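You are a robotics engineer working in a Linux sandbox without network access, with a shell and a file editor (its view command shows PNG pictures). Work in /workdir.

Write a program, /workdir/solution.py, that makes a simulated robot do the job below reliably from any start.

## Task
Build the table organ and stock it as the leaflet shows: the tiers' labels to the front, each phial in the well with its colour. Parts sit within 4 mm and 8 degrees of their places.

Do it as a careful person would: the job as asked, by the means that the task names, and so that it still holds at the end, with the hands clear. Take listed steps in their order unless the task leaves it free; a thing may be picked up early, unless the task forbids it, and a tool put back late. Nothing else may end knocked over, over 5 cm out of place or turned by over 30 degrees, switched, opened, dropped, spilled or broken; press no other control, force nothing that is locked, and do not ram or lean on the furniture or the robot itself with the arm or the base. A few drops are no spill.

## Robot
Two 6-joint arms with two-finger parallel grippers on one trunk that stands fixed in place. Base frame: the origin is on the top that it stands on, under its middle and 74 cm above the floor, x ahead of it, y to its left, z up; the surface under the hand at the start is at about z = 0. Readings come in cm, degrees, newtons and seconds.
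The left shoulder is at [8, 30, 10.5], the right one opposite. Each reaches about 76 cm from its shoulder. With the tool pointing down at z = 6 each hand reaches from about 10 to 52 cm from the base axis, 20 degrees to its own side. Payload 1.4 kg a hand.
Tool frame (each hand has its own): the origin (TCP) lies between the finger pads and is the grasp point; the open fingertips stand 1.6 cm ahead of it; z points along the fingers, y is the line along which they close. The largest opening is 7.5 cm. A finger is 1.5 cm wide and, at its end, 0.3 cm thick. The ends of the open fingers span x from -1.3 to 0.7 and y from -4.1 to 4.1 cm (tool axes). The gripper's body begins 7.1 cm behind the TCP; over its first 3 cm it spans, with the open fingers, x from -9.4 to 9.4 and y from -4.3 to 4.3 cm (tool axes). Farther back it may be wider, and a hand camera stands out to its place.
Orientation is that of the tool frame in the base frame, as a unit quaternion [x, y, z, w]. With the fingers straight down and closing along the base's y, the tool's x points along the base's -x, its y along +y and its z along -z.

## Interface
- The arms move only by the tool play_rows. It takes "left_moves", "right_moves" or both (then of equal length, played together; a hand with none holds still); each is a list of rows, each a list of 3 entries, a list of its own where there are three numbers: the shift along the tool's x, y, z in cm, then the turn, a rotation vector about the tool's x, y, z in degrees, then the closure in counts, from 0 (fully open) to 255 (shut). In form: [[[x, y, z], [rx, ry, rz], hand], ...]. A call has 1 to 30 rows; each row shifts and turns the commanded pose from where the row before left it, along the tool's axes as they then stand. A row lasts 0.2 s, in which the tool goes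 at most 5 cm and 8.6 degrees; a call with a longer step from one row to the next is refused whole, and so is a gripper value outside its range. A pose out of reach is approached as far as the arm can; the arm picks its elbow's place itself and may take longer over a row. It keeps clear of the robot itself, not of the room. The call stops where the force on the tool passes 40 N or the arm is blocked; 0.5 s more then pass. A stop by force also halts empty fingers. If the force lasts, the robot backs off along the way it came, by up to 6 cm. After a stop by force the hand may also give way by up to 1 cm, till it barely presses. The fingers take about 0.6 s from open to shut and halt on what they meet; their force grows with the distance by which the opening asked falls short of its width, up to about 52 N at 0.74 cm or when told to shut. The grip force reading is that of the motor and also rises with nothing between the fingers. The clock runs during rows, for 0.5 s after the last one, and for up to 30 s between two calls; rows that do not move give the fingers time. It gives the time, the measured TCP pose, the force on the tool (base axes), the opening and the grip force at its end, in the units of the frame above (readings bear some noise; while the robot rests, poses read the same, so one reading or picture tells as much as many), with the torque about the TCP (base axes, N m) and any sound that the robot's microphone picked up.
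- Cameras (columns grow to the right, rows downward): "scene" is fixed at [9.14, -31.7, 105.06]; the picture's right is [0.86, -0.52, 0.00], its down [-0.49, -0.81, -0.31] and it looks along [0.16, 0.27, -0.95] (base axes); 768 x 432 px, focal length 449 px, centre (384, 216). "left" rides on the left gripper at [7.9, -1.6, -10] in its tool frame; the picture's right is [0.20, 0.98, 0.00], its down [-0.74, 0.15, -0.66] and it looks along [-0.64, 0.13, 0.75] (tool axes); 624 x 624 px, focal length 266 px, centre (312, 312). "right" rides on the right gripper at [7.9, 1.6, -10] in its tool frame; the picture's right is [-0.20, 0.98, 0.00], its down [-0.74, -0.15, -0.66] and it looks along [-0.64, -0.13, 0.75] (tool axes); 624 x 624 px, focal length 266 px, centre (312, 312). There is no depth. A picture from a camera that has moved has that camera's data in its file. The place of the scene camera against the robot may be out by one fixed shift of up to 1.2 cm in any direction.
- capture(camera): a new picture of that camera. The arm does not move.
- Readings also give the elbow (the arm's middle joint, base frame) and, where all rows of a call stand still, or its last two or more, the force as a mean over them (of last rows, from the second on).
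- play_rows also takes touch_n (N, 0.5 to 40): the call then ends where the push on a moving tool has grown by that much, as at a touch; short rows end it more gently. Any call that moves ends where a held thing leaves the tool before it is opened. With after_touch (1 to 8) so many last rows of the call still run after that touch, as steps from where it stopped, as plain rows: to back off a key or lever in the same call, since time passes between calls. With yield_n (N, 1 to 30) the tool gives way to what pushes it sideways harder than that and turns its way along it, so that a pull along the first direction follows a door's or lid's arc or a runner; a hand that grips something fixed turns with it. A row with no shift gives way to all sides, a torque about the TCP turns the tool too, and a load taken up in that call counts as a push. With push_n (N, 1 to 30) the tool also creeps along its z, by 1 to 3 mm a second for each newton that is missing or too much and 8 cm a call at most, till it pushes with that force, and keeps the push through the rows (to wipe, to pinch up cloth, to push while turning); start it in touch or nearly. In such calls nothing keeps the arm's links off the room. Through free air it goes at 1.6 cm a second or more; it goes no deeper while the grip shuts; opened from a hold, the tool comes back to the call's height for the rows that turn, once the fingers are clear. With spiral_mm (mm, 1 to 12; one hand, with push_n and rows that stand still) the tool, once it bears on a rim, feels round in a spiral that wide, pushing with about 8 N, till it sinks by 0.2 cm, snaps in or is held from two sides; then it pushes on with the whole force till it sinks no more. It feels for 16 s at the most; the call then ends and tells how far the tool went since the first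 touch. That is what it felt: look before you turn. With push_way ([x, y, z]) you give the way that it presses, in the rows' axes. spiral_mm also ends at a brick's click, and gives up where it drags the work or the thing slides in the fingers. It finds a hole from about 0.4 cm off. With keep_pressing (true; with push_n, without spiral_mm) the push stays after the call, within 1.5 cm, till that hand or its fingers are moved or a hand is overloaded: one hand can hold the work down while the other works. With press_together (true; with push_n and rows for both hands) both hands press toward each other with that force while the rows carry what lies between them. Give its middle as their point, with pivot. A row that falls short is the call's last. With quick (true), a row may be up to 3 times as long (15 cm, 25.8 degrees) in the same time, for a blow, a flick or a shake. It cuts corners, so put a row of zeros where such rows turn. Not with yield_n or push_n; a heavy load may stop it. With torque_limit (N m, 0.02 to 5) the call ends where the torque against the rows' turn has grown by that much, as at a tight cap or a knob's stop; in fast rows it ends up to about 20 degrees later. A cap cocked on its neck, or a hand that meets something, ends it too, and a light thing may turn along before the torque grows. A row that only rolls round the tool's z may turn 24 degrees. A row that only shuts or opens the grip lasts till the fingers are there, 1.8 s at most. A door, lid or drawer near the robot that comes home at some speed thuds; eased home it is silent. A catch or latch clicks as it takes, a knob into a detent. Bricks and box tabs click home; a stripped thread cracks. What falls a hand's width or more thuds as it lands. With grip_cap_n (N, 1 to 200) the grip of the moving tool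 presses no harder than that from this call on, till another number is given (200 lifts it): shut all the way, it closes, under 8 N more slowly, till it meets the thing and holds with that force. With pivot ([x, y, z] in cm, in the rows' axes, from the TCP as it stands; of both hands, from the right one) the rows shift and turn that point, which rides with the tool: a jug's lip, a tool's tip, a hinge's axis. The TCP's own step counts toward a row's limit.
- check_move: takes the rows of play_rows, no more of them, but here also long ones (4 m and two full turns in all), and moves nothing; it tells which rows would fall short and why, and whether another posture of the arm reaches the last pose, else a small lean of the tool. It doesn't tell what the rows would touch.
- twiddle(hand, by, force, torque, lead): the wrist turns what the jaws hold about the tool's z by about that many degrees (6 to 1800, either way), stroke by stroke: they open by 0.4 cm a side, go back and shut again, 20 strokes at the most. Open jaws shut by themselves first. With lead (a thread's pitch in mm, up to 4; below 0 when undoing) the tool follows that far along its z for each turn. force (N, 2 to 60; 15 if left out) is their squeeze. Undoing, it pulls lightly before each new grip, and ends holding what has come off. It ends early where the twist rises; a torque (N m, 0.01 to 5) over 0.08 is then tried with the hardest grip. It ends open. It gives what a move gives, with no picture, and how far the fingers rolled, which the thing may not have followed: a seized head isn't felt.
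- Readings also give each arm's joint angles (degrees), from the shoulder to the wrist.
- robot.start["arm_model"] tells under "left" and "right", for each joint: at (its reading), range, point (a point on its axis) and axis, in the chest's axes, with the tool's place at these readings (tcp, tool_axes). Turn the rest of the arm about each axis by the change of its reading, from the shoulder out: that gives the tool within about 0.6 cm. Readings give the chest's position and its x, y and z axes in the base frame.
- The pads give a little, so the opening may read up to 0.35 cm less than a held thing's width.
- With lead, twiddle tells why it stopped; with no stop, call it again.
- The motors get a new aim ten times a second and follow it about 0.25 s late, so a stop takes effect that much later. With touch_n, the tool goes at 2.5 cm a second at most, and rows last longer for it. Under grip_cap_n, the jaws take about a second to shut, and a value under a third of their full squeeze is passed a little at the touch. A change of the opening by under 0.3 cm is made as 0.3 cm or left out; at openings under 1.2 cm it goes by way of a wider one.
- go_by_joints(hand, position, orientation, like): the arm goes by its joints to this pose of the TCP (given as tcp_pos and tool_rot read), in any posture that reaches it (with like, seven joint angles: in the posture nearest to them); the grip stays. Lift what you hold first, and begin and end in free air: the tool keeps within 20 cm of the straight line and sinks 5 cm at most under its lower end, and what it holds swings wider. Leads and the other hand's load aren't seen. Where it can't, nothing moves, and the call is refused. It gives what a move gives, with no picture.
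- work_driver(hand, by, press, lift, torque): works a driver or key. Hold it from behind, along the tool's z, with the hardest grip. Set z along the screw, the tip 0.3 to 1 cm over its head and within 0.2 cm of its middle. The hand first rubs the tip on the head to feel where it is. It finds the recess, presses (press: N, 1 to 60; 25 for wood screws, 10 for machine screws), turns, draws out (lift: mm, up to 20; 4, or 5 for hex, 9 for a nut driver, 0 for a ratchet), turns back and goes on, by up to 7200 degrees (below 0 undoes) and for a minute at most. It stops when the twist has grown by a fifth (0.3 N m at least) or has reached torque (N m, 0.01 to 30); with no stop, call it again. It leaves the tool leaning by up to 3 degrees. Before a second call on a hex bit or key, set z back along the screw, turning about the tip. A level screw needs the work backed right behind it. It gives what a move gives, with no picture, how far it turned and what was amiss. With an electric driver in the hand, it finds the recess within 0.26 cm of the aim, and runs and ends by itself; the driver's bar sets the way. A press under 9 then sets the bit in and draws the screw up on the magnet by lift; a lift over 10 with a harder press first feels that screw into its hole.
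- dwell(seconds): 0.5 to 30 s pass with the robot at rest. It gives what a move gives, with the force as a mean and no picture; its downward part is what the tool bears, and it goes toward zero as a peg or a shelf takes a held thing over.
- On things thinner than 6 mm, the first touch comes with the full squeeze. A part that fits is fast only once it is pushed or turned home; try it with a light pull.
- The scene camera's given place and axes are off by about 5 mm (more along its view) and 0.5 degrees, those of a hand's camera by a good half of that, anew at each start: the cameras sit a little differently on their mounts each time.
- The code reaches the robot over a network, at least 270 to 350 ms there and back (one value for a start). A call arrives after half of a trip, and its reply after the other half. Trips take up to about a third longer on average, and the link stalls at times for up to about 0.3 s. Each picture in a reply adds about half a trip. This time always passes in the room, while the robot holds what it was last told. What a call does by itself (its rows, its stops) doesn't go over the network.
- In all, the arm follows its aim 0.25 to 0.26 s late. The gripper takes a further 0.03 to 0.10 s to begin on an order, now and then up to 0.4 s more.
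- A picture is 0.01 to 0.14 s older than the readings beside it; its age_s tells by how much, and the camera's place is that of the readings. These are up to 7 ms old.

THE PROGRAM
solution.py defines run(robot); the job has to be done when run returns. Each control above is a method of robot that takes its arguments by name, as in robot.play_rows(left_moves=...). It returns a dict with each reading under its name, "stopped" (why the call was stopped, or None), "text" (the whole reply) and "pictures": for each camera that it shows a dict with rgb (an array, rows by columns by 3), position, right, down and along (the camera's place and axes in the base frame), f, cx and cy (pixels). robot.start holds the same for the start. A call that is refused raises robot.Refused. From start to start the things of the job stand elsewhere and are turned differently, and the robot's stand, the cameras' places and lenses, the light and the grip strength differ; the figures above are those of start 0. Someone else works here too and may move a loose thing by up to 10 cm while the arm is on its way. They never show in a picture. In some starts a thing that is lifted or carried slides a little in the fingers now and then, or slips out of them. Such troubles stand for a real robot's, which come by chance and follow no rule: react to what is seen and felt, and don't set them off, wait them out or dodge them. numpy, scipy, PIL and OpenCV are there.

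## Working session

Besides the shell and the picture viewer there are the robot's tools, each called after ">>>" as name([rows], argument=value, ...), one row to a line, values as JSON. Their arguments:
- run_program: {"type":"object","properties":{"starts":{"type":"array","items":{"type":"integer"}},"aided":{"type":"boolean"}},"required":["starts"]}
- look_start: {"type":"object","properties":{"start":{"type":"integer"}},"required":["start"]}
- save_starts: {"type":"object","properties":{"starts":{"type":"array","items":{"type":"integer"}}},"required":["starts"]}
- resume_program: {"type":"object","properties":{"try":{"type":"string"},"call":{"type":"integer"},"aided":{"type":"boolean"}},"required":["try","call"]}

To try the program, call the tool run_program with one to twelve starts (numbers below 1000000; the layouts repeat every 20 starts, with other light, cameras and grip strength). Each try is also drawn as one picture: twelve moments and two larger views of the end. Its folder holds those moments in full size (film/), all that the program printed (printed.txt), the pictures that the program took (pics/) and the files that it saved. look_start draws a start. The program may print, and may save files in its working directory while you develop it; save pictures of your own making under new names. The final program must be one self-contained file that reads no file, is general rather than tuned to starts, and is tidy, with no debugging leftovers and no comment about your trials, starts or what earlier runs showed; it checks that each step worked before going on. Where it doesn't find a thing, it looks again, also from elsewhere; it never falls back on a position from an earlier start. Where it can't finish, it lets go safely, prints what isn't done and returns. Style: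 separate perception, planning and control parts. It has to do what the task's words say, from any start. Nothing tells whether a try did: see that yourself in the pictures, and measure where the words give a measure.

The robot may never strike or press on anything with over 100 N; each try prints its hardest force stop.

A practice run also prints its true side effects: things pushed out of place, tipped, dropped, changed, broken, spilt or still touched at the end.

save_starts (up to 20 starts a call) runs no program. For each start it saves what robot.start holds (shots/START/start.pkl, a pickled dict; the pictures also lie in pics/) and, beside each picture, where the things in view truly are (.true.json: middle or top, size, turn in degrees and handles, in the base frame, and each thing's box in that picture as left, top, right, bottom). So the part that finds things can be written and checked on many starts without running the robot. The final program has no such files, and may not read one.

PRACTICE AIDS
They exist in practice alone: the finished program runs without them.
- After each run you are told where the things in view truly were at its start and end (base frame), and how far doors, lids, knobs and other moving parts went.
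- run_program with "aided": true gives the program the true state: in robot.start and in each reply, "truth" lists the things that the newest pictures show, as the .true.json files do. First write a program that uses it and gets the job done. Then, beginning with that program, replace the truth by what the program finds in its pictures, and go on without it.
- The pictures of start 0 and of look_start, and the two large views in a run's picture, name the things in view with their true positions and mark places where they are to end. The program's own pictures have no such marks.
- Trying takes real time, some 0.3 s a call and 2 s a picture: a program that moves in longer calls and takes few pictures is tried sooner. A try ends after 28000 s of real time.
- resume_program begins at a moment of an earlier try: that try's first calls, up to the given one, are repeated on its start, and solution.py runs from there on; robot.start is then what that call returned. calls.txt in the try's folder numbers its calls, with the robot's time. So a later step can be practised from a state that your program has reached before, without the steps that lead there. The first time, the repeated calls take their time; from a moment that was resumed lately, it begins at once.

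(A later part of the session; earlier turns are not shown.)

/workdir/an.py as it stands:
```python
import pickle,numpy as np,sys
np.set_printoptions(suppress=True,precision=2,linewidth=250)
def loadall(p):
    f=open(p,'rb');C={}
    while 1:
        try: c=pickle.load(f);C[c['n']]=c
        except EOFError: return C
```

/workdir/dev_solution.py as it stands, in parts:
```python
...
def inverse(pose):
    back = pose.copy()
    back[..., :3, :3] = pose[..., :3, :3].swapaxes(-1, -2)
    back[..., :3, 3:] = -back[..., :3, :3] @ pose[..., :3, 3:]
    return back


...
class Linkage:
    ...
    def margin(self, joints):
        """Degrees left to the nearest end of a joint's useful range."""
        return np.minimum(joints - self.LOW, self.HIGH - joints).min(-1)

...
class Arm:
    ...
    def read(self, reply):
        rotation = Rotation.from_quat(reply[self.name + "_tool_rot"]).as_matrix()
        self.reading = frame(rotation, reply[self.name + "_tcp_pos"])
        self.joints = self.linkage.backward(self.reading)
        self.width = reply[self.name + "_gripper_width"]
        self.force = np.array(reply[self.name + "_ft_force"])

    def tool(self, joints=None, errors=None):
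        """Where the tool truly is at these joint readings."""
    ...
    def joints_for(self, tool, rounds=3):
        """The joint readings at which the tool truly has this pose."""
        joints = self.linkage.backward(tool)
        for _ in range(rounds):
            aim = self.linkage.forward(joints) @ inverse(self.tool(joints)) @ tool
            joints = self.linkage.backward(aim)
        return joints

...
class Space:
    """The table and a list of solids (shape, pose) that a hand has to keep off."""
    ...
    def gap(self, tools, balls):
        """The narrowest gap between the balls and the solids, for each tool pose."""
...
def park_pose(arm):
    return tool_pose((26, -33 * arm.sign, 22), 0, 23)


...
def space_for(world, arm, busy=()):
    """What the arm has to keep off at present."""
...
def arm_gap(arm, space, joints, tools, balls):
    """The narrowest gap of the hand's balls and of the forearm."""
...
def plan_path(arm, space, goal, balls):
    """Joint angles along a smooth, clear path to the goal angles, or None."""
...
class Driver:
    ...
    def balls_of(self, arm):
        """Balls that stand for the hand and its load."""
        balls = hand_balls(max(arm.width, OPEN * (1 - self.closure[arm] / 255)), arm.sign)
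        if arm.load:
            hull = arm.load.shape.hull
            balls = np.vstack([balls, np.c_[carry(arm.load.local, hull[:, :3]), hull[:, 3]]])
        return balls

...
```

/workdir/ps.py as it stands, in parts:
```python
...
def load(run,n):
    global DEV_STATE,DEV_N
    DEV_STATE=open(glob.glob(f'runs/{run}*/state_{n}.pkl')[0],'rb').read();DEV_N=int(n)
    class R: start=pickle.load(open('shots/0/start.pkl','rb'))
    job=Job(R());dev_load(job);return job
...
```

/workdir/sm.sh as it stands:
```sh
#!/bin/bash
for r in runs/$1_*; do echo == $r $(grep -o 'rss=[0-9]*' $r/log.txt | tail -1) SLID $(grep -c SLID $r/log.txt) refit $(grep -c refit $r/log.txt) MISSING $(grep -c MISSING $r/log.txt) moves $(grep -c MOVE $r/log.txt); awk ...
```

```bash
cd /workdir && ./sm.sh 032 2>&1 | cut -c1-150 | head -150
```

```text
== runs/032_start22 rss=469 SLID 9 refit 6 MISSING 22 moves 14
 35 DROP right side 4 13 [36.56 -3.49 14.71]
 37 TROUBLE drop failed
 37 SET DOWN 135 [35.19  0.93  1.15]
 46     held off [0.01 1.   0.26] [ 1.9 -3.4  0.7]
 53     held off [0.18 1.07 0.03] [ -0.6 -11.1   1.3]
 61   STOP stopped in row 1 (right hand): the held thing left the tool; the commanded pose is now the measured one
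 62 TROUBLE the right side slipped out of the hand
124 DROP left side 3 8 [36.35  3.6  14.8 ]
126 TROUBLE dropped on purpose
374 DROP heart tier 12 29 [ 38.98 -31.38  24.65]
375   SOUND heard: thud
376 TROUBLE dropped on purpose
417 TROUBLE there is no way to move the heart tier
419 TROUBLE there is no way to move the heart tier
421 TROUBLE there is no way to move the heart tier
423 TROUBLE there is no way to move the heart tier
425 TROUBLE there is no way to move the heart tier
427 TROUBLE there is no way to move the heart tier
429 TROUBLE there is no way to move the heart tier
431 TROUBLE there is no way to move the heart tier
433 TROUBLE there is no way to move the heart tier
435 TROUBLE there is no way to move the heart tier
437 TROUBLE there is no way to move the heart tier
439 TROUBLE there is no way to move the heart tier
== runs/032_start28 rss=534 SLID 1 refit 12 MISSING 45 moves 14
 35 DROP right side 6 15 [36.89 -1.9  18.79]
 37 TROUBLE dropped on purpose
 62 DROP left side 13 25 [26.04  0.19 18.71]
 64 TROUBLE dropped on purpose
101 TROUBLE the left side isn't to be found
122 TROUBLE the plinth isn't where it was
172   STOP stopped in row 6 (right hand): the held thing left the tool; the commanded pose is now the measured one
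173 TROUBLE the right side slipped out of the hand
195 TROUBLE the right side has slid in the fingers
195 SET DOWN 138 [ 36.79 -55.9   -0.04]
392 DROP head tier 12 30 [ 39.08 -23.42  25.73]
393   SOUND heard: thud
394 TROUBLE dropped on purpose
418 TROUBLE there is no way to move the head tier
420 TROUBLE there is no way to move the head tier
436 TROUBLE there is no way to move the head tier
438 TROUBLE there is no way to move the head tier
440 TROUBLE there is no way to move the head tier
442 TROUBLE there is no way to move the head tier
444 TROUBLE there is no way to move the head tier
446 TROUBLE there is no way to move the head tier
446 TROUBLE there is no way to move the head tier
446 TROUBLE there is no way to move the head tier
448 TROUBLE there is no way to move the head tier
450 TROUBLE there is no way to move the head tier
== runs/032_start31 rss=493 SLID 43 refit 346 MISSING 39 moves 18
 68 DROP right side 4 13 [31.36  1.52 15.99]
 70 TROUBLE drop failed
 70 SET DOWN 39 [32.82  5.73  1.27]
 76   STOP stopped in row 5 (right hand): the held thing left the tool; the commanded pose is now the measured one
 77 TROUBLE the right side slipped out of the hand
107 TROUBLE the seat of the right side isn't where it was
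107 SET DOWN 38 [32.68 10.21  1.32]
108   STOP stopped in row 19 (right hand): the force on the tool passed its limit at 48 N (the readings are from after the stop); 
108 TROUBLE stopped in row 19 (right hand): the force on the tool passed its limit at 48 N (the readings are from after the stop);
108 SET DOWN 27 [32.68 10.21  1.32]
119     held off [-0.75  0.21 -1.01] [-0.8  0.5 10.5]
130     held off [-0.62  0.23 -0.86] [-2.8  0.3 17.7]
143     held off [-0.23 -0.01 -0.33] [-1.4 -0.7 20.7]
156     held off [-0.26  0.09 -0.26] [ 3.8 -1.7 18.7]
168     held off [-0.11  0.04 -0.43] [ 1.2 -1.4 29.6]
179     held off [-0.26 -0.17 -0.68] [ 3.1 -0.2 28.3]
184 TROUBLE the right side doesn't go in
185 SET DOWN 51 [32.68 10.21  1.32]
192     held off [-0.19  0.85 -1.21] [-6.1 -3.2 15.5]
202     held off [-0.42  0.38 -1.06] [-5.8 -5.7 23.8]
214     held off [-0.37  0.03 -0.45] [-2.2 -7.  25.6]
227     held off [ 0.44 -0.09 -0.26] [-7.1 -8.5 35.4]
234   STOP stopped in row 1 (right hand): the force on the tool passed its limit at 42 N (the readings are from after the stop); t
234 TROUBLE stopped in row 1 (right hand): the force on the tool passed its limit at 42 N (the readings are from after the stop); 
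235 SET DOWN 44 [32.68 10.21  1.32]
241     held off [ 0.5  -0.75 -1.44] [-3.  -3.5 12.1]
248     held off [ 0.01 -0.31 -1.24] [-3.7 -5.8 13.6]
255     held off [ 0.03 -0.25 -1.03] [-5.5 -8.1 20. ]
277     held off [ 0.05 -0.84 -1.46] [-2.  -9.6 10. ]
284     held off [ 0.11 -0.4  -1.26] [-1.7 -8.1 15.3]
287 TROUBLE the right side doesn't go in
287 SET DOWN 34 [32.68 10.21  1.32]
290 TROUBLE the right side can't be put in as it is held now
290 SET DOWN 21 [31.02 10.39  3.65]
299     held off [ 0.55 -0.39 -0.53] [ -6.  -15.7  22.6]
308     held off [ 0.51 -0.14 -0.39] [-7.7 -6.  14.5]
316     held off [ 0.43 -0.07 -0.29] [-13.5 -19.5  30.2]
325   STOP stopped in row 1 (right hand): the force on the tool passed its limit at 40 N (the readings are from after the stop); t
325 TROUBLE stopped in row 1 (right hand): the force on the tool passed its limit at 40 N (the readings are from after the stop); 
326 SET DOWN 23 [30.06 10.45  5.04]
331     held off [-0.42  0.45 -1.12] [-4.1 -0.4 15.1]
338     held off [-0.29  0.15 -1.15] [-3.7 -3.5 20.3]
347     held off [-0.34 -0.01 -0.52] [-2.8 -5.9 29.5]
356     held off [-0.55 -0.34 -1.11] [ 2.5 -9.4 32. ]
364 TROUBLE the right side can't be put in as it is held now
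365 SET DOWN 74 [32.68 10.21  1.32]
371     held off [0.49 0.13 0.06] [-3.  -3.4  1.9]
378     held off [ 0.48  0.18 -0.11] [-5.5 -1.3  4.4]
385     held off [ 0.53  0.2  -0.14] [-8.3 -1.3  1.6]
396 retry right side
437 TROUBLE the brown phial isn't to be found
466 DROP pot 16 30 [51.99 27.42  8.27]
468 TROUBLE dropped on purpose
515 TROUBLE the brown phial isn't where it was
519 TROUBLE the brown phial isn't where it was
523 TROUBLE the brown phial isn't where it was
527 TROUBLE the brown phial isn't where it was
531 TROUBLE the brown phial isn't where it was
548 DROP left side 3 8 [34.18 18.72 15.44]
550 TROUBLE dropped on purpose
575 TROUBLE the head tier isn't where it was
598     held off [-0.04  0.2  -0.9 ] [-0.4  1.4  9.9]
605     held off [-0.14  0.14 -0.93] [ 0.9  2.2 12.3]
612     held off [-0.11 -0.01 -0.92] [-1.   0.3 17.6]
619     held off [-0.13 -0.11 -0.8 ] [ 1.2  4.2 21.6]
622 TROUBLE the left side can't be put in as it is held now
624 SET DOWN 16 [36.6  20.03  3.05]
629 TROUBLE the left side can't be put in as it is held now
630 SET DOWN 8 [36.6  20.03  3.05]
651 TROUBLE the left side isn't where it was
655 TROUBLE the left side doesn't lie as it seemed to
676     held off [-0.09 -0.18 -0.86] [-1.7 -1.5  7.9]
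681     held off [-0.02 -0.01 -0.82] [ 1.4 -2.4 11.5]
688     held off [-0.03  0.1  -1.  ] [-0.5 -1.3 12.8]
695     held off [-0.12 -0.06 -0.84] [-1.1 -2.4 17.3]
702     held off [ 0.01  0.01 -1.02] [-0.8 -0.3 16. ]
709     held off [-0.02 -0.21 -1.07] [-1.5 -0.1 13.5]
712 TROUBLE the left side doesn't go in
713 SET DOWN 6 [36.37 19.91  3.01]
757     held off [-0.19  0.19 -0.91] [-2.1  1.1  5.3]
764     held off [-0.08  0.01 -0.96] [-1.3  0.8 12.2]
771     held off [-0.04  0.05 -1.03] [-1.3  1.4 17.4]
778     held off [-0.11 -0.04 -0.83] [-1.6  2.1 21.8]
785     held off [ 0.09 -0.04 -0.72] [-1.3  2.5 24.7]
792     held off [-0.04 -0.1  -0.87] [-1.4  1.3 29.1]
795 TROUBLE the left side can't be put in as it is held now
796 SET DOWN 8 [36.91 19.88  2.99]
797   STOP stopped in row 26 (left hand): the held thing left the tool; the commanded pose is now the measured one
== runs/032_start56 rss=426 SLID 7 refit 4 MISSING 5 moves 19
 72 DROP left side 4 9 [32.54  7.58 15.24]
 74 TROUBLE dropped on purpose
171 DROP head tier 11 25 [ 28.27 -27.68  17.92]
172   SOUND heard: thud
173 TROUBLE dropped on purpose
617 retry pot left
630 retry pot left
645 retry pot left
== runs/032_start79 rss=435 SLID 1 refit 10 MISSING 13 moves 28
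```

```bash
cd /workdir && ./sm.sh 032 2>&1 | cut -c1-150 | sed -n '/start79/,$p' | head -60; grep -nE "search|MISSING|DROP|NOT CONF" runs/032_start22/log.txt | sed -n '/DROP heart/,$p' | cut -c1-150 | head -30;  grep -nE "search|MISSING|DROP|NOT CONF" runs/032_start28/log.txt | sed -n '/DROP head/,$p' | cut -c1-150 | head -30
```

```text
== runs/032_start79 rss=435 SLID 1 refit 10 MISSING 13 moves 28
 70 DROP left side 3 8 [28.53  2.66 14.94]
 72 TROUBLE dropped on purpose
247 DROP head tier 18 34 [ 28.78 -25.8   27.65]
249 TROUBLE dropped on purpose
376 retry green phial
399 DROP orange phial 9 24 [24.39 10.06 20.9 ]
400   SOUND heard: thud, thud
401 TROUBLE dropped on purpose
615 retry purple phial
== runs/032_start95 rss=457 SLID 0 refit 3 MISSING 3 moves 29
 69 DROP left side 3 8 [35.19  8.22 15.75]
 71 TROUBLE dropped on purpose
502 TROUBLE there is no clear path
502 TROUBLE there is no clear path
502 TROUBLE there is no clear path
502 TROUBLE there is no clear path
502 TROUBLE there is no clear path
502 TROUBLE there is no clear path
502 TROUBLE there is no clear path
502 TROUBLE there is no clear path
502 TROUBLE there is no clear path
502 TROUBLE there is no clear path
502 TROUBLE there is no clear path
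502 TROUBLE there is no clear path
502 TROUBLE there is no clear path
288:374 DROP heart tier 12 29 [ 38.98 -31.38  24.65]
291:378 MISSING ['heart tier']
293:380 MISSING ['heart tier']
295:382   search heart tier FOUND 1 1.03  0.82 [ 44.09 -34.99   3.13] 113 -0.97
300:393 MISSING ['heart tier']
302:395 MISSING ['heart tier']
304:397   search heart tier FOUND 1 1.12  0.86 [ 43.73 -34.55   2.38] 105 -0.99
310:409 MISSING ['heart tier']
312:411 MISSING ['heart tier']
314:413   search heart tier FOUND 1 1.08  0.84 [ 42.99 -33.76   2.14] -104 -1.0
318:417 MISSING ['heart tier']
321:419 MISSING ['heart tier']
324:421 MISSING ['heart tier']
327:423 MISSING ['heart tier']
330:425 MISSING ['heart tier']
333:427 MISSING ['heart tier']
336:429 MISSING ['heart tier']
339:431 MISSING ['heart tier']
342:433 MISSING ['heart tier']
345:435 MISSING ['heart tier']
348:437 MISSING ['heart tier']
328:392 DROP head tier 12 30 [ 39.08 -23.42  25.73]
331:396 MISSING ['head tier']
334:398 MISSING ['head tier']
338:400   search head tier FOUND 1 1.15  0.83 [ 42.03 -32.69   2.59] 71 -0.97
343:412 MISSING ['head tier']
345:414 MISSING ['head tier']
347:416   search head tier FOUND 1 1.09  0.89 [ 31.97 -29.36   1.96] 74 -1.0
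350:418 MISSING ['head tier']
353:420 MISSING ['head tier']
357:430 MISSING ['head tier']
359:432 MISSING ['head tier']
361:434   search head tier FOUND 1 1.02  0.82 [ 32.3  -27.4    1.85] 90 -1.0
364:436 MISSING ['head tier']
367:438 MISSING ['head tier']
370:440 MISSING ['head tier']
373:442 MISSING ['head tier']
376:444 MISSING ['head tier']
379:446 MISSING ['head tier']
380:446   search head tier FOUND 0 1.11  0.87 [ 32.28 -27.37   2.02] 90 -1.0
382:446 MISSING ['head tier']
383:446   search head tier FOUND 0 1.11  0.87 [ 32.28 -27.37   2.02] 90 -1.0
385:446 MISSING ['head tier']
388:448 MISSING ['head tier']
```

```bash
cd /workdir && ls runs/032_start22/film | tail -4 && python - <<'E'
from PIL import Image
import glob
ims=[]
for r in ('22','28','95','31'):
    f=sorted(glob.glob(f'runs/032_start{r}/film/*'))
    im=Image.open(f'runs/032_start{r}/film.png');print(im.size)
    ims.append(im.crop((0,600,640,1000)))
W=Image.new('RGB',(1280,800))
for i,im in enumerate(ims): W.paste(im,((i%2)*640,(i//2)*400))
W.save('v/a.png')
E
```

```text
08_444s.png
09_546s.png
10_717s.png
11_871s.png
(1280, 1000)
(1280, 1000)
(1280, 1000)
(1280, 1000)
```

View /workdir/v/a.png

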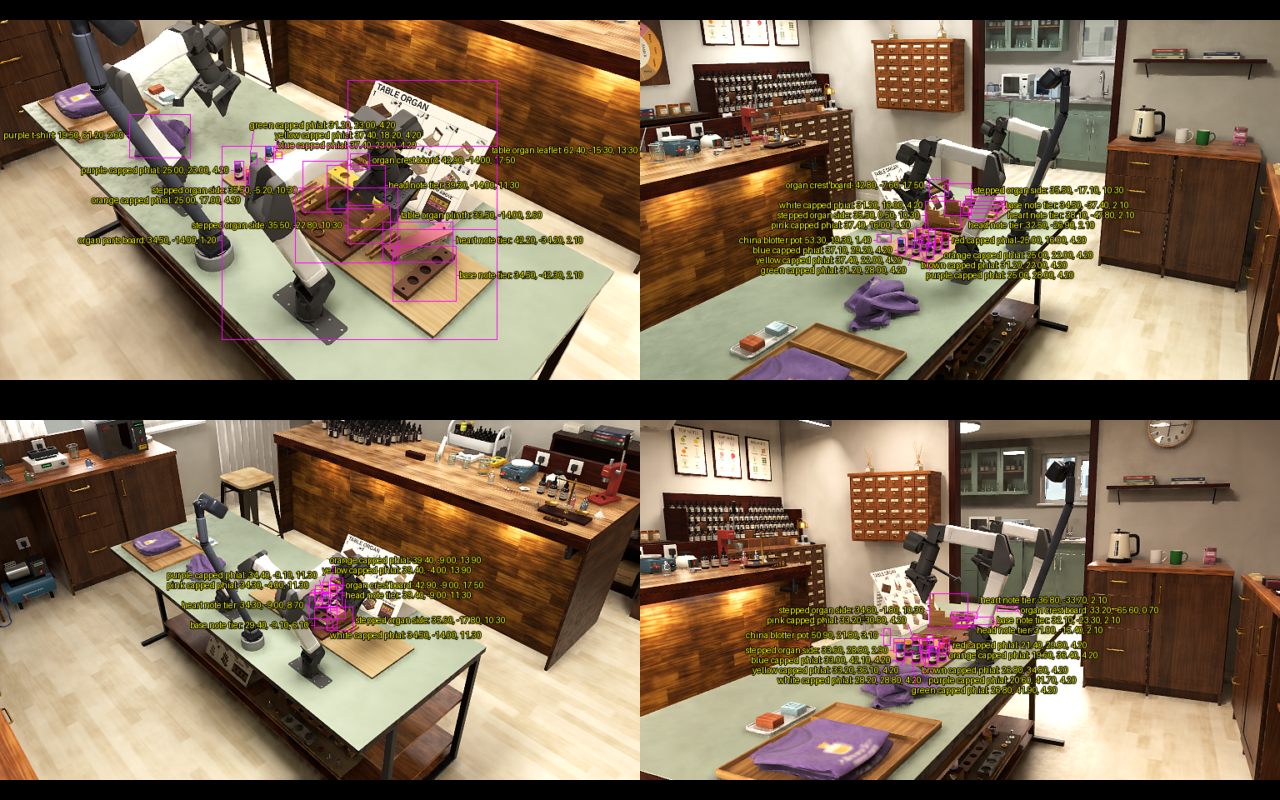

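```bash
cd /workdir && tail -n 48 runs/032_start95/log.txt | cut -c1-170 | grep -v "no clear path" ; grep -n MOVE runs/032_start95/log.txt | cut -c1-120; ls runs/032_start95/state_* | tail -3; cat ps.py
```

```text
472   look l [-0.02 -0.02 -0.03] [ 0.    0.1  -0.11] 10 
472 MOVE pink phial left 2.65 final tilt 60 t=853 rss=457
474   look l [ 0.01 -0.01  0.03] [ 0.01 -0.06 -0.  ] 16 
476   look l [-0.04  0.08  0.02] [0.15 0.06 0.22] 12 
478   look l [0.   0.01 0.03] [ 0.   -0.03  0.01] 10 
482   look l [-0.   -0.01 -0.  ] [-0.01  0.   -0.04] 8 
482   before grip [-0.03  0.01 -0.02]
483   width 2.6 2.65
486   look l [-0.01  0.01 -0.04] [ 0.04  0.04 -0.03] 10 pink:72/71 pot:52/23
486   in hand [-0.1  -0.03 -0.01] [ 0.21 -0.42  0.39] 2.6
489   look l [-0.02 -0.05 -0.03] [-0.1  -0.08 -0.02] 19 pink:72/70
491   look l [-0.09 -0.08 -0.09] [ 0.1   0.12 -0.16] 19 pink:70/71
493   hover (0, 0, 0) [0.01 0.04 1.43] [-0.08  0.07 -0.19] [-0.4 -1.6 -0.3]
494     push False [-0.1   0.1  -0.29] [ 0.   3.9 -0.2]
495     push False [-0.05  0.06 -0.13] [-0.4  0.2  0.3]
496   entry [-0.03  0.02  0.38] [-0.3  -0.13 -0.2 ] [ 0.3 -1.8  0.1]
497   look l [-0.01  0.    0.04] [ 0.09 -0.08  0.01] 18 pink:73/59
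497   entered [-0.01  0.05  0.43] [-0.35 -0.09 -0.18] [ 0.3 -1.8  0.1]
499   look l [-0.    0.01  0.04] [-0.06 -0.07  0.03] 18 pink:73/59
499   down [0.   0.05 0.04] [-0.22 -0.45 -0.2 ] [0.1 1.4 1.6]
502   look l [0.02 0.01 0.01] [-0.14 -0.07  0.03] 19 
502   placed [-0.04  0.06  0.07] [ 0.27 -0.17 -0.19]
502 MOVE red phial right 2.65 final tilt 30 t=905 rss=457
502 MOVE red phial right 2.65 final tilt 20 t=905 rss=457
502 MOVE red phial right 2.65 final tilt 30 t=905 rss=457
502 MOVE red phial right 2.65 final tilt 35 t=905 rss=457
502 MOVE red phial left 2.65 final tilt 35 t=905 rss=457
502 MOVE red phial right 2.65 final tilt 55 t=905 rss=457
502 MOVE red phial right 2.65 final tilt 55 t=905 rss=457
502 MOVE red phial right 2.65 final tilt 25 t=905 rss=457
502 MOVE red phial right 2.65 final tilt 35 t=905 rss=457
502 MOVE red phial left 2.65 final tilt 35 t=905 rss=457
502 MOVE red phial right 2.65 final tilt 25 t=905 rss=457
502 MOVE red phial left 2.65 final tilt 30 t=905 rss=457
502 MOVE red phial left 2.65 final tilt 45 t=905 rss=457
37: 21 MOVE right side right 0.94 final tilt 45 t=67 rss=424
57: 53 MOVE left side left 0.94 final tilt 35 t=134 rss=457
82: 81 MOVE left side left 2.1 [42.84 18.88  1.14] tilt 60 t=193 rss=457
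100:109 MOVE left side left 0.94 final tilt 35 t=238 rss=457
122:142 MOVE crest right 0.72 final tilt 50 t=293 rss=457
146:179 MOVE head tier right 0.8 final tilt 20 t=361 rss=457
165:209 MOVE heart tier right 2.1 final tilt 20 t=414 rss=457
186:240 MOVE base tier right 2.1 final tilt 20 t=468 rss=457
206:269 MOVE green phial left 2.65 [38.33 15.05  1.17] tilt 30 t=517 rss=457
222:298 MOVE green phial right 2.65 final tilt 35 t=563 rss=457
244:328 MOVE orange phial right 2.65 final tilt 55 t=613 rss=457
263:357 MOVE yellow phial left 2.65 final tilt 35 t=660 rss=457
282:388 MOVE white phial right 2.65 final tilt 30 t=708 rss=457
304:417 MOVE purple phial left 2.65 final tilt 30 t=761 rss=457
325:446 MOVE brown phial left 2.65 [43.33 12.17  1.15] tilt 30 t=807 rss=457
343:472 MOVE pink phial left 2.65 final tilt 60 t=853 rss=457
364:502 MOVE red phial right 2.65 final tilt 30 t=905 rss=457
366:502 MOVE red phial right 2.65 final tilt 20 t=905 rss=457
368:502 MOVE red phial right 2.65 final tilt 30 t=905 rss=457
370:502 MOVE red phial right 2.65 final tilt 35 t=905 rss=457
372:502 MOVE red phial left 2.65 final tilt 35 t=905 rss=457
374:502 MOVE red phial right 2.65 final tilt 55 t=905 rss=457
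376:502 MOVE red phial right 2.65 final tilt 55 t=905 rss=457
378:502 MOVE red phial right 2.65 final tilt 25 t=905 rss=457
380:502 MOVE red phial right 2.65 final tilt 35 t=905 rss=457
382:502 MOVE red phial left 2.65 final tilt 35 t=905 rss=457
384:502 MOVE red phial right 2.65 final tilt 25 t=905 rss=457
386:502 MOVE red phial left 2.65 final tilt 30 t=905 rss=457
388:502 MOVE red phial left 2.65 final tilt 45 t=905 rss=457
runs/032_start95/state_502.pkl
runs/032_start95/state_53.pkl
runs/032_start95/state_81.pkl
# ps.py RUN N : plan_step from a checkpoint
import glob,sys,time,os
exec(open('dev_solution.py').read())
def load(run,n):
    global DEV_STATE,DEV_N
    DEV_STATE=open(glob.glob(f'runs/{run}*/state_{n}.pkl')[0],'rb').read();DEV_N=int(n)
    class R: start=pickle.load(open('shots/0/start.pkl','rb'))
    job=Job(R());dev_load(job);return job
log=lambda *a:print(*a)
if __name__=='__main__':
  for a in sys.argv[1:]:
    job=load(*a.split(':'));w=job.world;w.sort_phials();names=job.to_do();print(a,names[:3])
    for n in names[:2]: print(n,carry(w[n].pose,KIT[n].middle[None])[0],w[n].pose[2,:3],w[n].pose[:3,0],ease_of_grip(w,w.layout(),n))
    t=time.time();s=plan_step(w,names,0);print(round(time.time()-t,1),'s',type(s).__name__, s and (s.thing.name,s.arm.name))
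    if isinstance(s,Shove): print(s.touch[:3,3],s.touch[:3,2],s.way,len(s.poses)-1,ease_of_grip(w,{**w.layout(),s.thing.name:s.poses[-1]},s.thing.name))
    if isinstance(s,Move): print(s.end.pose[:3,3],s.final)
```

```bash
cd /workdir && sed -n '/DROP right side/,/SET DOWN 27/p' runs/032_start31/log.txt | cut -c1-210 | head -70
```

```text
 68 DROP right side 4 13 [31.36  1.52 15.99]
 70 TROUBLE drop failed
 70 SET DOWN 39 [32.82  5.73  1.27]
 71   refit plinth 0.25 0.24 [-0.48  0.28  0.07  0.47 -0.36  1.06]
 71   refit left side 0.56 0.67 [-0.08  0.   -0.19 -0.31  0.23  0.08]
 72   look r [ 0.21 -0.02  0.07] [-0.14 -0.79 -0.39] 3 righ:38/170 plin:25/442! boar:40/190 leaf:55/188 pink:25/92 pot:35/43
 74   look l [-0.13  0.07 -0.02] [-0.54  0.09  0.14] 13 righ:33/144
 74   refit plinth 0.26 0.23 [ 0.16 -0.03  0.25 -2.68 -2.66 -0.63]
 74   refit pot 0.46 0.5 [ 0.16  0.11 -0.2   0.02 -3.27 -1.33]
 75   look r [ 0.04 -0.02  0.05] [ 0.02 -0.08 -0.11] 4 righ:30/209 plin:26/425! pot:46/47!
 76   STOP stopped in row 5 (right hand): the held thing left the tool; the commanded pose is now the measured one
 77 TROUBLE the right side slipped out of the hand
 79 MISSING ['plinth', 'right side', 'pot']
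 81   refit left side 0.38 0.48 [-0.01  0.09  0.17 -3.51 -1.13 -0.81]
 82   look r [ 0.02  0.14 -0.09] [0.51 0.59 0.33] 8 leaf:46/60 left:38/170! pot:23/19!
 82   search right side FOUND 1 0.95  0.71 [32.62 10.2   8.78] 1 1.0
 82   search left side none 0 0.77  0.48 [30.68  5.52  8.69] 172 1.0
 82   search pot none 0 0.68  0.45 [51.87 17.09  1.39] 8 0.0
 84   refit left side 0.52 0.76 [-0.08  0.    0.14 -5.46  0.19  0.19]
 85   look l [-0.05  0.   -0.01] [ 0.06 -0.08  0.24] 16 left:52/211
 85 MISSING ['pot']
 87   look l [-0.    0.01 -0.06] [ 0.06  0.06 -0.29] 11 
 87 MOVE right side right 0.94 final tilt 50 t=225 rss=479
 90   look r [ 0.01 -0.03 -0.17] [-0.28  0.1  -0.27] 9 leaf:45/169 left:42/234 pot:46/36
 91   refit left side 0.41 0.63 [ 0.1  -0.23 -0.13 -5.29  0.2  -0.19]
 92   look r [-0.11  0.08 -0.04] [0.05 0.04 0.13] 12 leaf:49/138 left:41/296
 94   look r [ 0.01 -0.01  0.06] [-0.01  0.01  0.12] 9 leaf:48/129 pot:48/24
101   look r [0.   0.02 0.04] [ 0.04 -0.09  0.03] 8 plin:53/336 pot:50/27
101   before grip [-0.01 -0.07  0.01]
102   width 0.94 0.94
105   look r [-0.02 -0.01 -0.08] [-0.07  0.04  0.02] 8 righ:59/136 leaf:48/122 left:31/151 pot:51/39
105   in hand [-0.04  0.08  0.02] [-0.22 -0.58  0.27] 0.94
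106   refit plinth 0.1 0.2 [ 0.06  0.27  0.03  1.21  5.   12.55]
107   look r [0.26 0.09 0.35] [ 0.48 -0.98 -0.  ] 2 righ:61/195 plin:10/345! boar:16/89 leaf:43/260 pot:8/34
107 TROUBLE the seat of the right side isn't where it was
107 SET DOWN 38 [32.68 10.21  1.32]
108   STOP stopped in row 19 (right hand): the force on the tool passed its limit at 48 N (the readings are from after the stop); the commanded pose is now the measured one
108 TROUBLE stopped in row 19 (right hand): the force on the tool passed its limit at 48 N (the readings are from after the stop); the commanded pose is now the measured one
108 SET DOWN 27 [32.68 10.21  1.32]
```

```bash
cd /workdir && cat > np1.py <<'E'
import sys
exec(open('ps.py').read().split("if __name__")[0])
def calls(run):
    f=open(glob.glob(f'runs/{run}*/calls.pkl')[0],'rb');o=[]
    try:
        while 1:o.append(pickle.load(f))
    except EOFError: return o
def load2(run,n):
    job=load(run,n);c=[c for c in calls(run) if c['n']<=int(n)][-1]
    for a in job.world.arms: a.read(c['reply'])
    return job
if __name__=='__main__':
    job=load2('032_start95',502);w=job.world;d=job.driver
    for a in w.arms:
        print(a.name,a.tool()[:3,3],a.tool()[:3,2],a.joints,a.width,a.linkage.margin(a.joints))
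        sp=space_for(w,a);b=d.balls_of(a)
        print('gap hand',sp.gap(a.tool(),b),'arm',arm_gap(a,sp,a.joints,a.tool(),b))
        for s,back,*_ in sp.solids:
            g=Space([(s,inverse(back))]).gap(a.tool(),b);g2=arm_gap(a,Space([(s,inverse(back))]),a.joints,a.tool(),b)
            if min(g,g2)<2.9: print('  ',inverse(back)[:3,3],g,g2)
        t=time.time();print([plan_path(a,sp,a.joints_for(park_pose(a)),b) is not None for _ in range(10)],time.time()-t)
E
export OMP_NUM_THREADS=1; python np1.py
```

```text
left [29.77 -5.87 14.47] [ 0.82  0.3  -0.49] [ 80.74  41.93  69.5   83.85 151.38 -70.77] 4.2 3.146594762127762
gap hand 1.9927095 arm 0.29890838
   [34.79 -9.15  8.3 ] 1.9927095 1.9927095
   [0. 0. 0.] 2.5193162 0.29890838
[False, False, False, False, False, False, False, False, False, False] 2.7049853801727295
right [ 25.7  -32.91  22.06] [ 0.39 -0.01 -0.92] [ -8.75 -21.95 100.27  80.61  87.54  -6.9 ] 4.26 6.391781204398612
gap hand 3.0 arm 3.0
[True, True, True, True, True, True, True, True, True, True] 0.036540985107421875
```

```bash
cd /workdir && python ov.py 032_start31 0.65 3 72 75 82 90 105 107 >/dev/null 2>&1; ls -la v/a.png
```

```text
-rw-r--r-- 1 agent agent 1264572 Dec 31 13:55 v/a.png
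```

View /workdir/v/a.png

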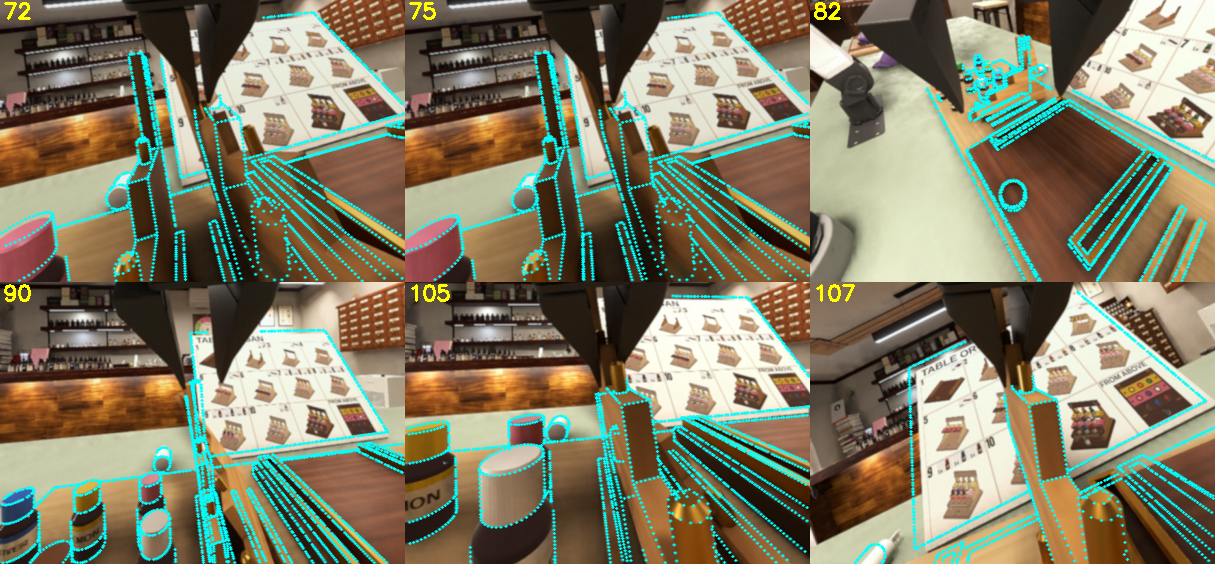

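```bash
cd /workdir && sed -n '/^class World/,$p' src/d_perception.py
```

```text
class World:
    """The arms and the things, with the joint uncertainty of all of them."""

    EDGE_BIAS = spread(0.02, 0.12)      # what one picture can't tell about a part's pose

    def __init__(self, start):
        self.arms = [Arm("left", start, 0), Arm("right", start, 30)]
        self.arms[0].other, self.arms[1].other = self.arms[::-1]
        self.things = {name: Thing(name, 60 + 6 * i) for i, name in enumerate(KIT)}
        self.cov = np.diag(np.r_[Arm.PRIOR, Arm.PRIOR, np.zeros(6 * len(KIT))] ** 2)

    def __getitem__(self, name):
        return self.things[name]

    def known(self):
        return [thing for thing in self.things.values() if thing.local is not None]

    def missing(self):
        return [thing for thing in self.things.values() if thing.local is None or thing.missed]

    def layout(self):
        """The poses of the known things that no hand holds, by name."""
        return {thing.name: thing.pose for thing in self.known() if not thing.holder}

    def rename(self, things, names):
        """Swaps the names among things that are alike."""
        for thing, name in zip(things, names):
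            thing.name, self.things[name] = name, thing

    def rewrite(self, slots, rows, noise):
        """Makes these states the linear function of all states that rows gives, plus noise."""
        change = np.eye(len(self.cov))
        change[slots] = rows
        self.cov = change @ self.cov @ change.T
        self.cov[slots, slots] += np.diag(np.square(noise))

    def own_rows(self, slots):
        return np.eye(len(self.cov))[slots]

    def arm_rows(self, arm, camera):
        """The pose of the arm's camera or tool, and its twist as a function of the states."""
        probes = arm.errors + 1e-4 * np.vstack([np.zeros(30), np.eye(30)])
        poses = arm.camera(probes) if camera else arm.tool(errors=probes)
        return poses[0], twist_between(poses[0], poses[1:]).T / 1e-4 @ self.own_rows(arm.slots)

    def thing_rows(self, thing):
        if not thing.holder:
            return self.own_rows(thing.slots)
        tool, rows = self.arm_rows(thing.holder, False)
        return (transport(tool[:3, 3], thing.pose[:3, 3]) @ rows
                + both_axes(tool) @ self.own_rows(thing.slots))

    def age(self, arm):
        """The slack of a joint is drawn anew as the joint turns."""
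        kept = np.exp(-abs(arm.joints - arm.seen_at) / 12 - 0.01)
        slots = slice(arm.slots.start + SLACK.start, arm.slots.stop)
        self.rewrite(slots, kept[:, None] * self.own_rows(slots), Arm.SLACK_SPREAD * np.sqrt(1 - kept ** 2))
        arm.errors[SLACK] *= kept
        arm.seen_at = arm.joints

    def put(self, thing, pose, doubt):
        """Starts a thing afresh at this pose."""
        thing.local = inverse(thing.holder.tool()) @ pose if thing.holder else pose
        thing.missed, thing.seated, thing.label_votes, thing.cap_misses = False, False, 0, []
        self.rewrite(thing.slots, 0, doubt)

    def loosen(self, thing, doubt):
        """The thing may have moved by this much; a held one turns about the grip."""
        lever = transport(np.zeros(3), thing.local[:3, 3]) if thing.holder else np.eye(6)
        self.cov[thing.slots, thing.slots] += lever @ np.diag(doubt ** 2) @ lever.T

    def jolt(self, things, doubt):
        """The things may have been pushed about as one."""
        levers = sum(self.own_rows(thing.slots).T @ transport(things[0].pose[:3, 3], thing.pose[:3, 3])
                     for thing in things)
        self.cov += levers @ np.diag(doubt ** 2) @ levers.T

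    def correct(self, change):
        for arm in self.arms:
            arm.errors += change[arm.slots]
        for thing in self.known():
            thing.local = nudge(thing.local, change[thing.slots])

    def assume(self, rows, values, doubt):
        """Takes in that rows times the states' errors has these values."""
        gain = self.cov @ rows.T @ np.linalg.inv(rows @ self.cov @ rows.T + np.diag(np.square(doubt)))
        self.correct(gain @ values)
        self.cov -= gain @ rows @ self.cov

    def attach(self, thing, arm, held):
        """The fingers have shut on the thing, and drawn it into the plane of the pose held."""
        self.age(arm)
        tool, rows = self.arm_rows(arm, False)
        rows = self.own_rows(thing.slots) - transport(tool[:3, 3], thing.pose[:3, 3]) @ rows
        self.rewrite(thing.slots, both_axes(tool).T @ rows, np.zeros(6))
        thing.local, thing.holder, arm.load = inverse(tool) @ thing.pose, arm, thing
        thing.seated, thing.false_alarms = False, 0
        self.loosen(thing, spread((0.04, 0.5, 0.04), (3, 0.4, 3)))
        drawn = [1, 3, 5]
        about_grip = transport(thing.local[:3, 3], np.zeros(3))[drawn]
        self.assume(about_grip @ self.own_rows(thing.slots),
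                    about_grip @ twist_between(thing.local, held), spread(0.08, 0.6)[drawn])

    def detach(self, thing, doubt):
        arm = thing.holder
        self.age(arm)
        self.rewrite(thing.slots, self.thing_rows(thing), doubt)
        thing.local, thing.holder, arm.load = thing.pose, None, None

    def lose(self, thing):
        """The thing has fallen out of the hand, or has been pushed away."""
        thing.fell_at = carry(thing.pose, thing.shape.middle[None])[0]
        if thing.holder:
            thing.holder.load = None
        thing.holder, thing.local, thing.missed = None, None, False

    def visible(self, view, points, without=None):
        """Which points are in view, and hidden neither by a hand nor by a known thing."""
        seen = view.free[view.cells(view.project(points))]
        solids = [(thing.shape, thing.pose) for thing in self.known() if thing is not without]
        for shape, pose in solids + [(IDLE_HAND, view.other_hand)]:
            if seen.any():
                back = inverse(pose)
                seen[seen] = ~shape.hides((back @ view.camera)[:3, 3], carry(back, points[seen]))
        return seen

    def samples(self, view, thing):
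        pose = thing.pose
        points, tangents = view.edge_samples(thing.shape, pose)
        seen = self.visible(view, carry(pose, points))
        return points[seen], tangents[seen]

    def relative_rows(self, picture, things):
        """The things' twists as the camera sees them, as a function of the states."""
        camera, rows = self.arm_rows(picture.arm, True)
        return np.vstack([self.thing_rows(thing) - transport(camera[:3, 3], thing.pose[:3, 3]) @ rows
                          for thing in things])

    def align(self, picture, samples):
        """First guesses of the states' errors, from a search over the camera's likely poses."""
        anchor = max(samples, key=lambda thing: len(samples[thing][0]))
        rows = self.relative_rows(picture, [anchor])
        doubt = rows @ self.cov @ rows.T + np.diag(self.EDGE_BIAS ** 2)
        points = np.vstack([carry(thing.pose, samples[thing][0]) for thing in samples])
        tangents = np.vstack([samples[thing][1] @ thing.pose[:3, :3].T for thing in samples])
        twists = picture.seek(anchor.pose, np.linalg.cholesky(doubt), points, tangents)
        return twists @ np.linalg.solve(doubt, rows @ self.cov)

    def fit(self, picture, samples, change):
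        """Fits the things' edges, starting from a change of the states."""
        things = list(samples)
        rows = self.relative_rows(picture, things)
        doubt = rows @ self.cov @ rows.T + np.diag(np.tile(self.EDGE_BIAS ** 2, len(things)))
        twists = rows @ change
        poses = [thing.pose for thing in things]
        blocks = [slice(6 * i, 6 * i + 6) for i in range(len(things))]
        for tolerances in ((3, 3, 2.3, 2.3, 1.7, 1.7, 1.3), (1.3, 1, 1, 0.8, 0.8, 0.8)):
            begin = twists
            matches = [EdgeMatch(picture, nudge(pose, begin[block]), *samples[thing], 2 * tolerances[0] + 2)
                       for thing, pose, block in zip(things, poses, blocks)]
            for tolerance in tolerances:
                information, pull, found = np.zeros(doubt.shape), np.zeros(len(doubt)), {}
                for thing, match, block in zip(things, matches, blocks):
                    places, weights = match.weigh((twists - begin)[block], tolerance)
                    weighted = match.jacobian.T * weights / (1 + match.model_error ** 2)
                    information[block, block] = weighted @ match.jacobian
                    pull[block] = weighted @ (places + match.jacobian @ begin[block])
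                    found[thing] = weights
                solved = np.linalg.inv(np.eye(len(doubt)) + information @ doubt)
                twists = doubt @ solved @ pull
        gain = self.cov @ rows.T @ solved
        return Fit(gain @ pull, self.cov - gain @ information @ rows @ self.cov, found)

    def take_in(self, picture, fit, samples):
        self.correct(fit.change)
        self.cov = (fit.cov + fit.cov.T) / 2
        picture.camera = picture.arm.camera()
        picture.matched.update({thing: fit.found[thing].mean() for thing in samples})

    def slides(self, picture, thing):
        """Poses (tool frame) to which a held thing may have slid or turned between the fingers."""
        tool, pose = thing.holder.tool(), thing.pose
        across = tool[:3, Y]
        down = across[Z] * across - [0, 0, 1]
        ways = [np.r_[down, 0, 0, 0], np.r_[0.25 * np.cross(across, unit(down)), 0, 0, 0], np.r_[0, 0, 0, 0.1 * across]]
        root = transport((tool @ [0, 0, 1, 1])[:3], pose[:3, 3]) @ np.transpose(ways)
        points, tangents = picture.edge_samples(thing.shape, pose)
        shown = ~thing.shape.hides((inverse(pose) @ picture.camera)[:3, 3], points)
        shown &= carry(inverse(picture.camera) @ pose, points)[:, Z] > 2
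        shown &= (abs(picture.project(carry(pose, points)) - picture.centre) < 0.6 * picture.size).all(1)
        if shown.sum() < 12:
            return []
        twists = picture.seek(pose, root, carry(pose, points[shown]), tangents[shown] @ pose[:3, :3].T)
        return inverse(tool) @ nudge(pose, twists)

    def follow(self, picture, thing):
        """Fits a held thing: where it was, or where it has slid if that fits clearly better."""
        held, before, options = thing.local, self.cov, []
        tool, expected = thing.holder.tool(), len(self.samples(picture, thing)[0])
        for local in [held, held.copy(), *self.slides(picture, thing)]:
            thing.local, self.cov = local, before.copy()
            if local is not held:
                self.loosen(thing, SLID)
            samples = {thing: self.samples(picture, thing)}
            count = len(samples[thing][0])
            if count >= 12:
                fit = self.fit(picture, samples, np.zeros(len(before)))
                corners = thing.shape.corners
                moved = carry(tool @ nudge(local, fit.change[thing.slots]), corners) - carry(tool @ held, corners)
                unlikely = 0.03 + 0.012 * length(moved).max() + 0.1 * max(moved[:, Z].mean() - 0.3, 0)
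                rating = 0.45 + (fit.quality - 0.45) * min(count / max(expected, 1), 1)
                options.append((rating - unlikely * (local is not held), local, fit, samples))
        thing.local, self.cov = held, before
        if options:
            rating, local, fit, samples = max(options, key=lambda option: option[0])
            picture.quality[thing], picture.counts[thing] = fit.quality, len(samples[thing][0])  #DEV
            if rating > MATCHED:
                thing.local = local
                self.take_in(picture, fit, samples)
                if local is not held: log("  SLID", thing.name, round(options[0][0], 2), round(fit.quality, 2), twist_between(thing.holder.tool() @ held, thing.pose) * [1, 1, 1, 57, 57, 57])  #DEV

    def refit(self, picture, thing, seen, quality):
        """Tries whether a thing that fits only this well has just shifted or leant a little; returns whether."""
        before, samples = self.cov.copy(), {thing: seen}
        self.loosen(thing, TUMBLED)
        fit = max((self.fit(picture, samples, guess) for guess in self.align(picture, samples)),
                  key=lambda each: each.quality)
        log("  refit", thing.name, round(quality, 2), round(fit.quality, 2), fit.change[thing.slots] * [1, 1, 1, 57, 57, 57])  #DEV
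        if fit.quality > max(MATCHED, quality) + 0.1 and bears_out(thing, seen[0], fit.found[thing]):
            self.take_in(picture, fit, samples)
            return True
        self.cov = before
        return False

    def compare(self, picture):
        """Fits the things that stand about, and notes which of them aren't where they were."""
        samples = {thing: self.samples(picture, thing) for thing in self.known() if not thing.holder}
        samples = {thing: seen for thing, seen in samples.items() if len(seen[0]) >= 12}
        picture.counts.update({thing: len(seen[0]) for thing, seen in samples.items()})  #DEV
        if not samples:
            return
        fits = [self.fit(picture, samples, guess) for guess in self.align(picture, samples)]
        fit = max(fits, key=lambda each: each.quality)
        if len(fits) > 1:
            fit = self.fit(picture, samples, fit.change)
        picture.quality.update({thing: found.mean() for thing, found in fit.found.items()})  #DEV
        picture.raw = (fit, samples)  #DEV
        if len(fits) > 1 and fit.quality < MATCHED - 0.05:
            return
        found = fit.found
        matched = {thing: seen for thing, seen in samples.items() if bears_out(thing, seen[0], found[thing])}
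        if matched:
            self.take_in(picture, fit if len(matched) == len(samples) else self.fit(picture, matched, fit.change), matched)
        for thing, seen in samples.items():
            if thing.shape not in (BOARD, LEAFLET) and len(seen[0]) >= 45:
                if len(seen[0]) > min(250, 0.5 * len(picture.outline_of(thing.shape, thing.pose))):
                    thing.missed = not (thing in matched or self.refit(picture, thing, seen, found[thing].mean()))

    def observe(self, picture):
        """Takes a picture in, and notes in it which things it bore out."""
        arm = picture.arm
        self.age(arm)
        picture.camera = arm.camera()
        picture.counts, picture.quality = {}, {}  #DEV
        if arm.load:
            self.follow(picture, arm.load)
        self.compare(picture)
        if arm.other.load:
            self.follow(picture, arm.other.load)
        for thing in picture.matched:
            self.read_colours(picture, thing)

    def read_colours(self, picture, thing):
        if thing.shape is TIER:
            self.read_label(picture, thing)
        elif thing.shape is CREST and not thing.holder:
            self.read_collars(picture, thing)
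        elif thing.shape is PHIAL and not thing.holder:
            cap = carry(thing.pose, PHIAL.spots[np.array(PHIAL.paints) == "own"])
            tones = picture.tones[picture.cells(picture.project(cap[self.visible(picture, cap)]))]
            if len(tones) >= 5:
                thing.cap_misses.append([np.minimum(paint_miss(tones, COLOURS[name]), 4).mean() for name in WELLS])

    def read_label(self, picture, tier):
        """The label makes one long face ripple in colour; turns the tier round if that is its back."""
        for face in (-1, 1):
            low, middle, high = (carry(tier.pose, label_line(face, z)) for z in (0.35, 0.85, 1.35))
            height = (picture.project(high) - picture.project(low)) * picture.normals(middle, tier.pose[:3, Y])
            seen = self.visible(picture, low) & self.visible(picture, high) & (abs(height.sum(1)) > 4)
            if seen.mean() > 0.5:
                tones = picture.tones[picture.cells(picture.project(middle[seen]))]
                ripple = np.percentile(length(tones[3:] - tones[:-3]), 70)
                vote = int(ripple > 0.11) - int(ripple < 0.07)
                tier.label_votes = min(tier.label_votes - face * vote, 3)
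        if tier.label_votes < 0:
            tier.local, tier.label_votes = tier.local @ turn(Z, 180), -tier.label_votes

    def read_collars(self, picture, crest):
        """The collars reach the top edge only; turns the crest over if they show at the other edge."""
        over, found = crest.pose @ shift(z=CREST.middle[Z]) @ turn(Y, 180) @ shift(z=-CREST.middle[Z]), []
        for pose in (crest.pose, over):
            points, tangents = picture.edge_samples(CREST, pose, 2)
            seen = (abs(points[:, X]) > 0.6) & (points[:, Z] > 3.1) & (abs(tangents[:, Z]) > 0.9)
            seen &= self.visible(picture, carry(pose, points), crest)
            seen &= ~CREST.hides((inverse(pose) @ picture.camera)[:3, 3], points)
            if seen.sum() < 8:
                return
            found.append(EdgeMatch(picture, pose, points[seen], tangents[seen], 4).weigh(np.zeros(6), 1.5)[1].mean())
        DEV.setdefault('collars', []).append(found)  #DEV
        if found[1] > max(found[0] + 0.3, 0.6):
            log("  CREST TURNED OVER", found)  #DEV
            self.put(crest, over, TUMBLED / 2)

    def sort_phials(self):
        """Gives the phials the names that suit their caps best, as these were seen of late."""
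        phials = [self[name] for name in WELLS]
        misses = [np.mean(thing.cap_misses[-8:] or np.zeros((1, len(WELLS))), 0) for thing in phials]
        self.rename(phials, [phials[i].name for i in linear_sum_assignment(misses)[1]])

    def sight_fingers(self, picture):
        """Finds how the camera sits on its mount, from the outline of the open fingers."""
        arm, outline = picture.arm, finger_outline(picture.arm.width)
        twist, doubt = np.zeros(6), np.diag(spread(0.3, 0.25) ** 2)
        picture.camera = lens = nudge(arm.mount, arm.errors[MOUNT])
        for tolerance in (6, 5, 4, 3, 2, 1.5, 1, 1, 0.8):
            match = EdgeMatch(picture, nudge(np.eye(4), twist), outline.points[::2], outline.tangents[::2],
                              2 * tolerance + 2)
            begin = twist
            for _ in range(3):
                places, weights = match.weigh(twist - begin, tolerance)
                weighted = match.jacobian.T * weights
                twist = np.linalg.solve(weighted @ match.jacobian + np.linalg.inv(doubt),
                                        weighted @ (places + match.jacobian @ begin))
        if weights.mean() > MATCHED:
            rows = -transport(lens[:3, 3], np.zeros(3)) @ self.own_rows(arm.slots)[MOUNT]
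            self.assume(rows[:3], twist[:3], np.full(3, 0.06))
        picture.camera = arm.camera()
        log("fingers", arm.name, round(weights.mean(), 2), twist[:3])  #DEV
```

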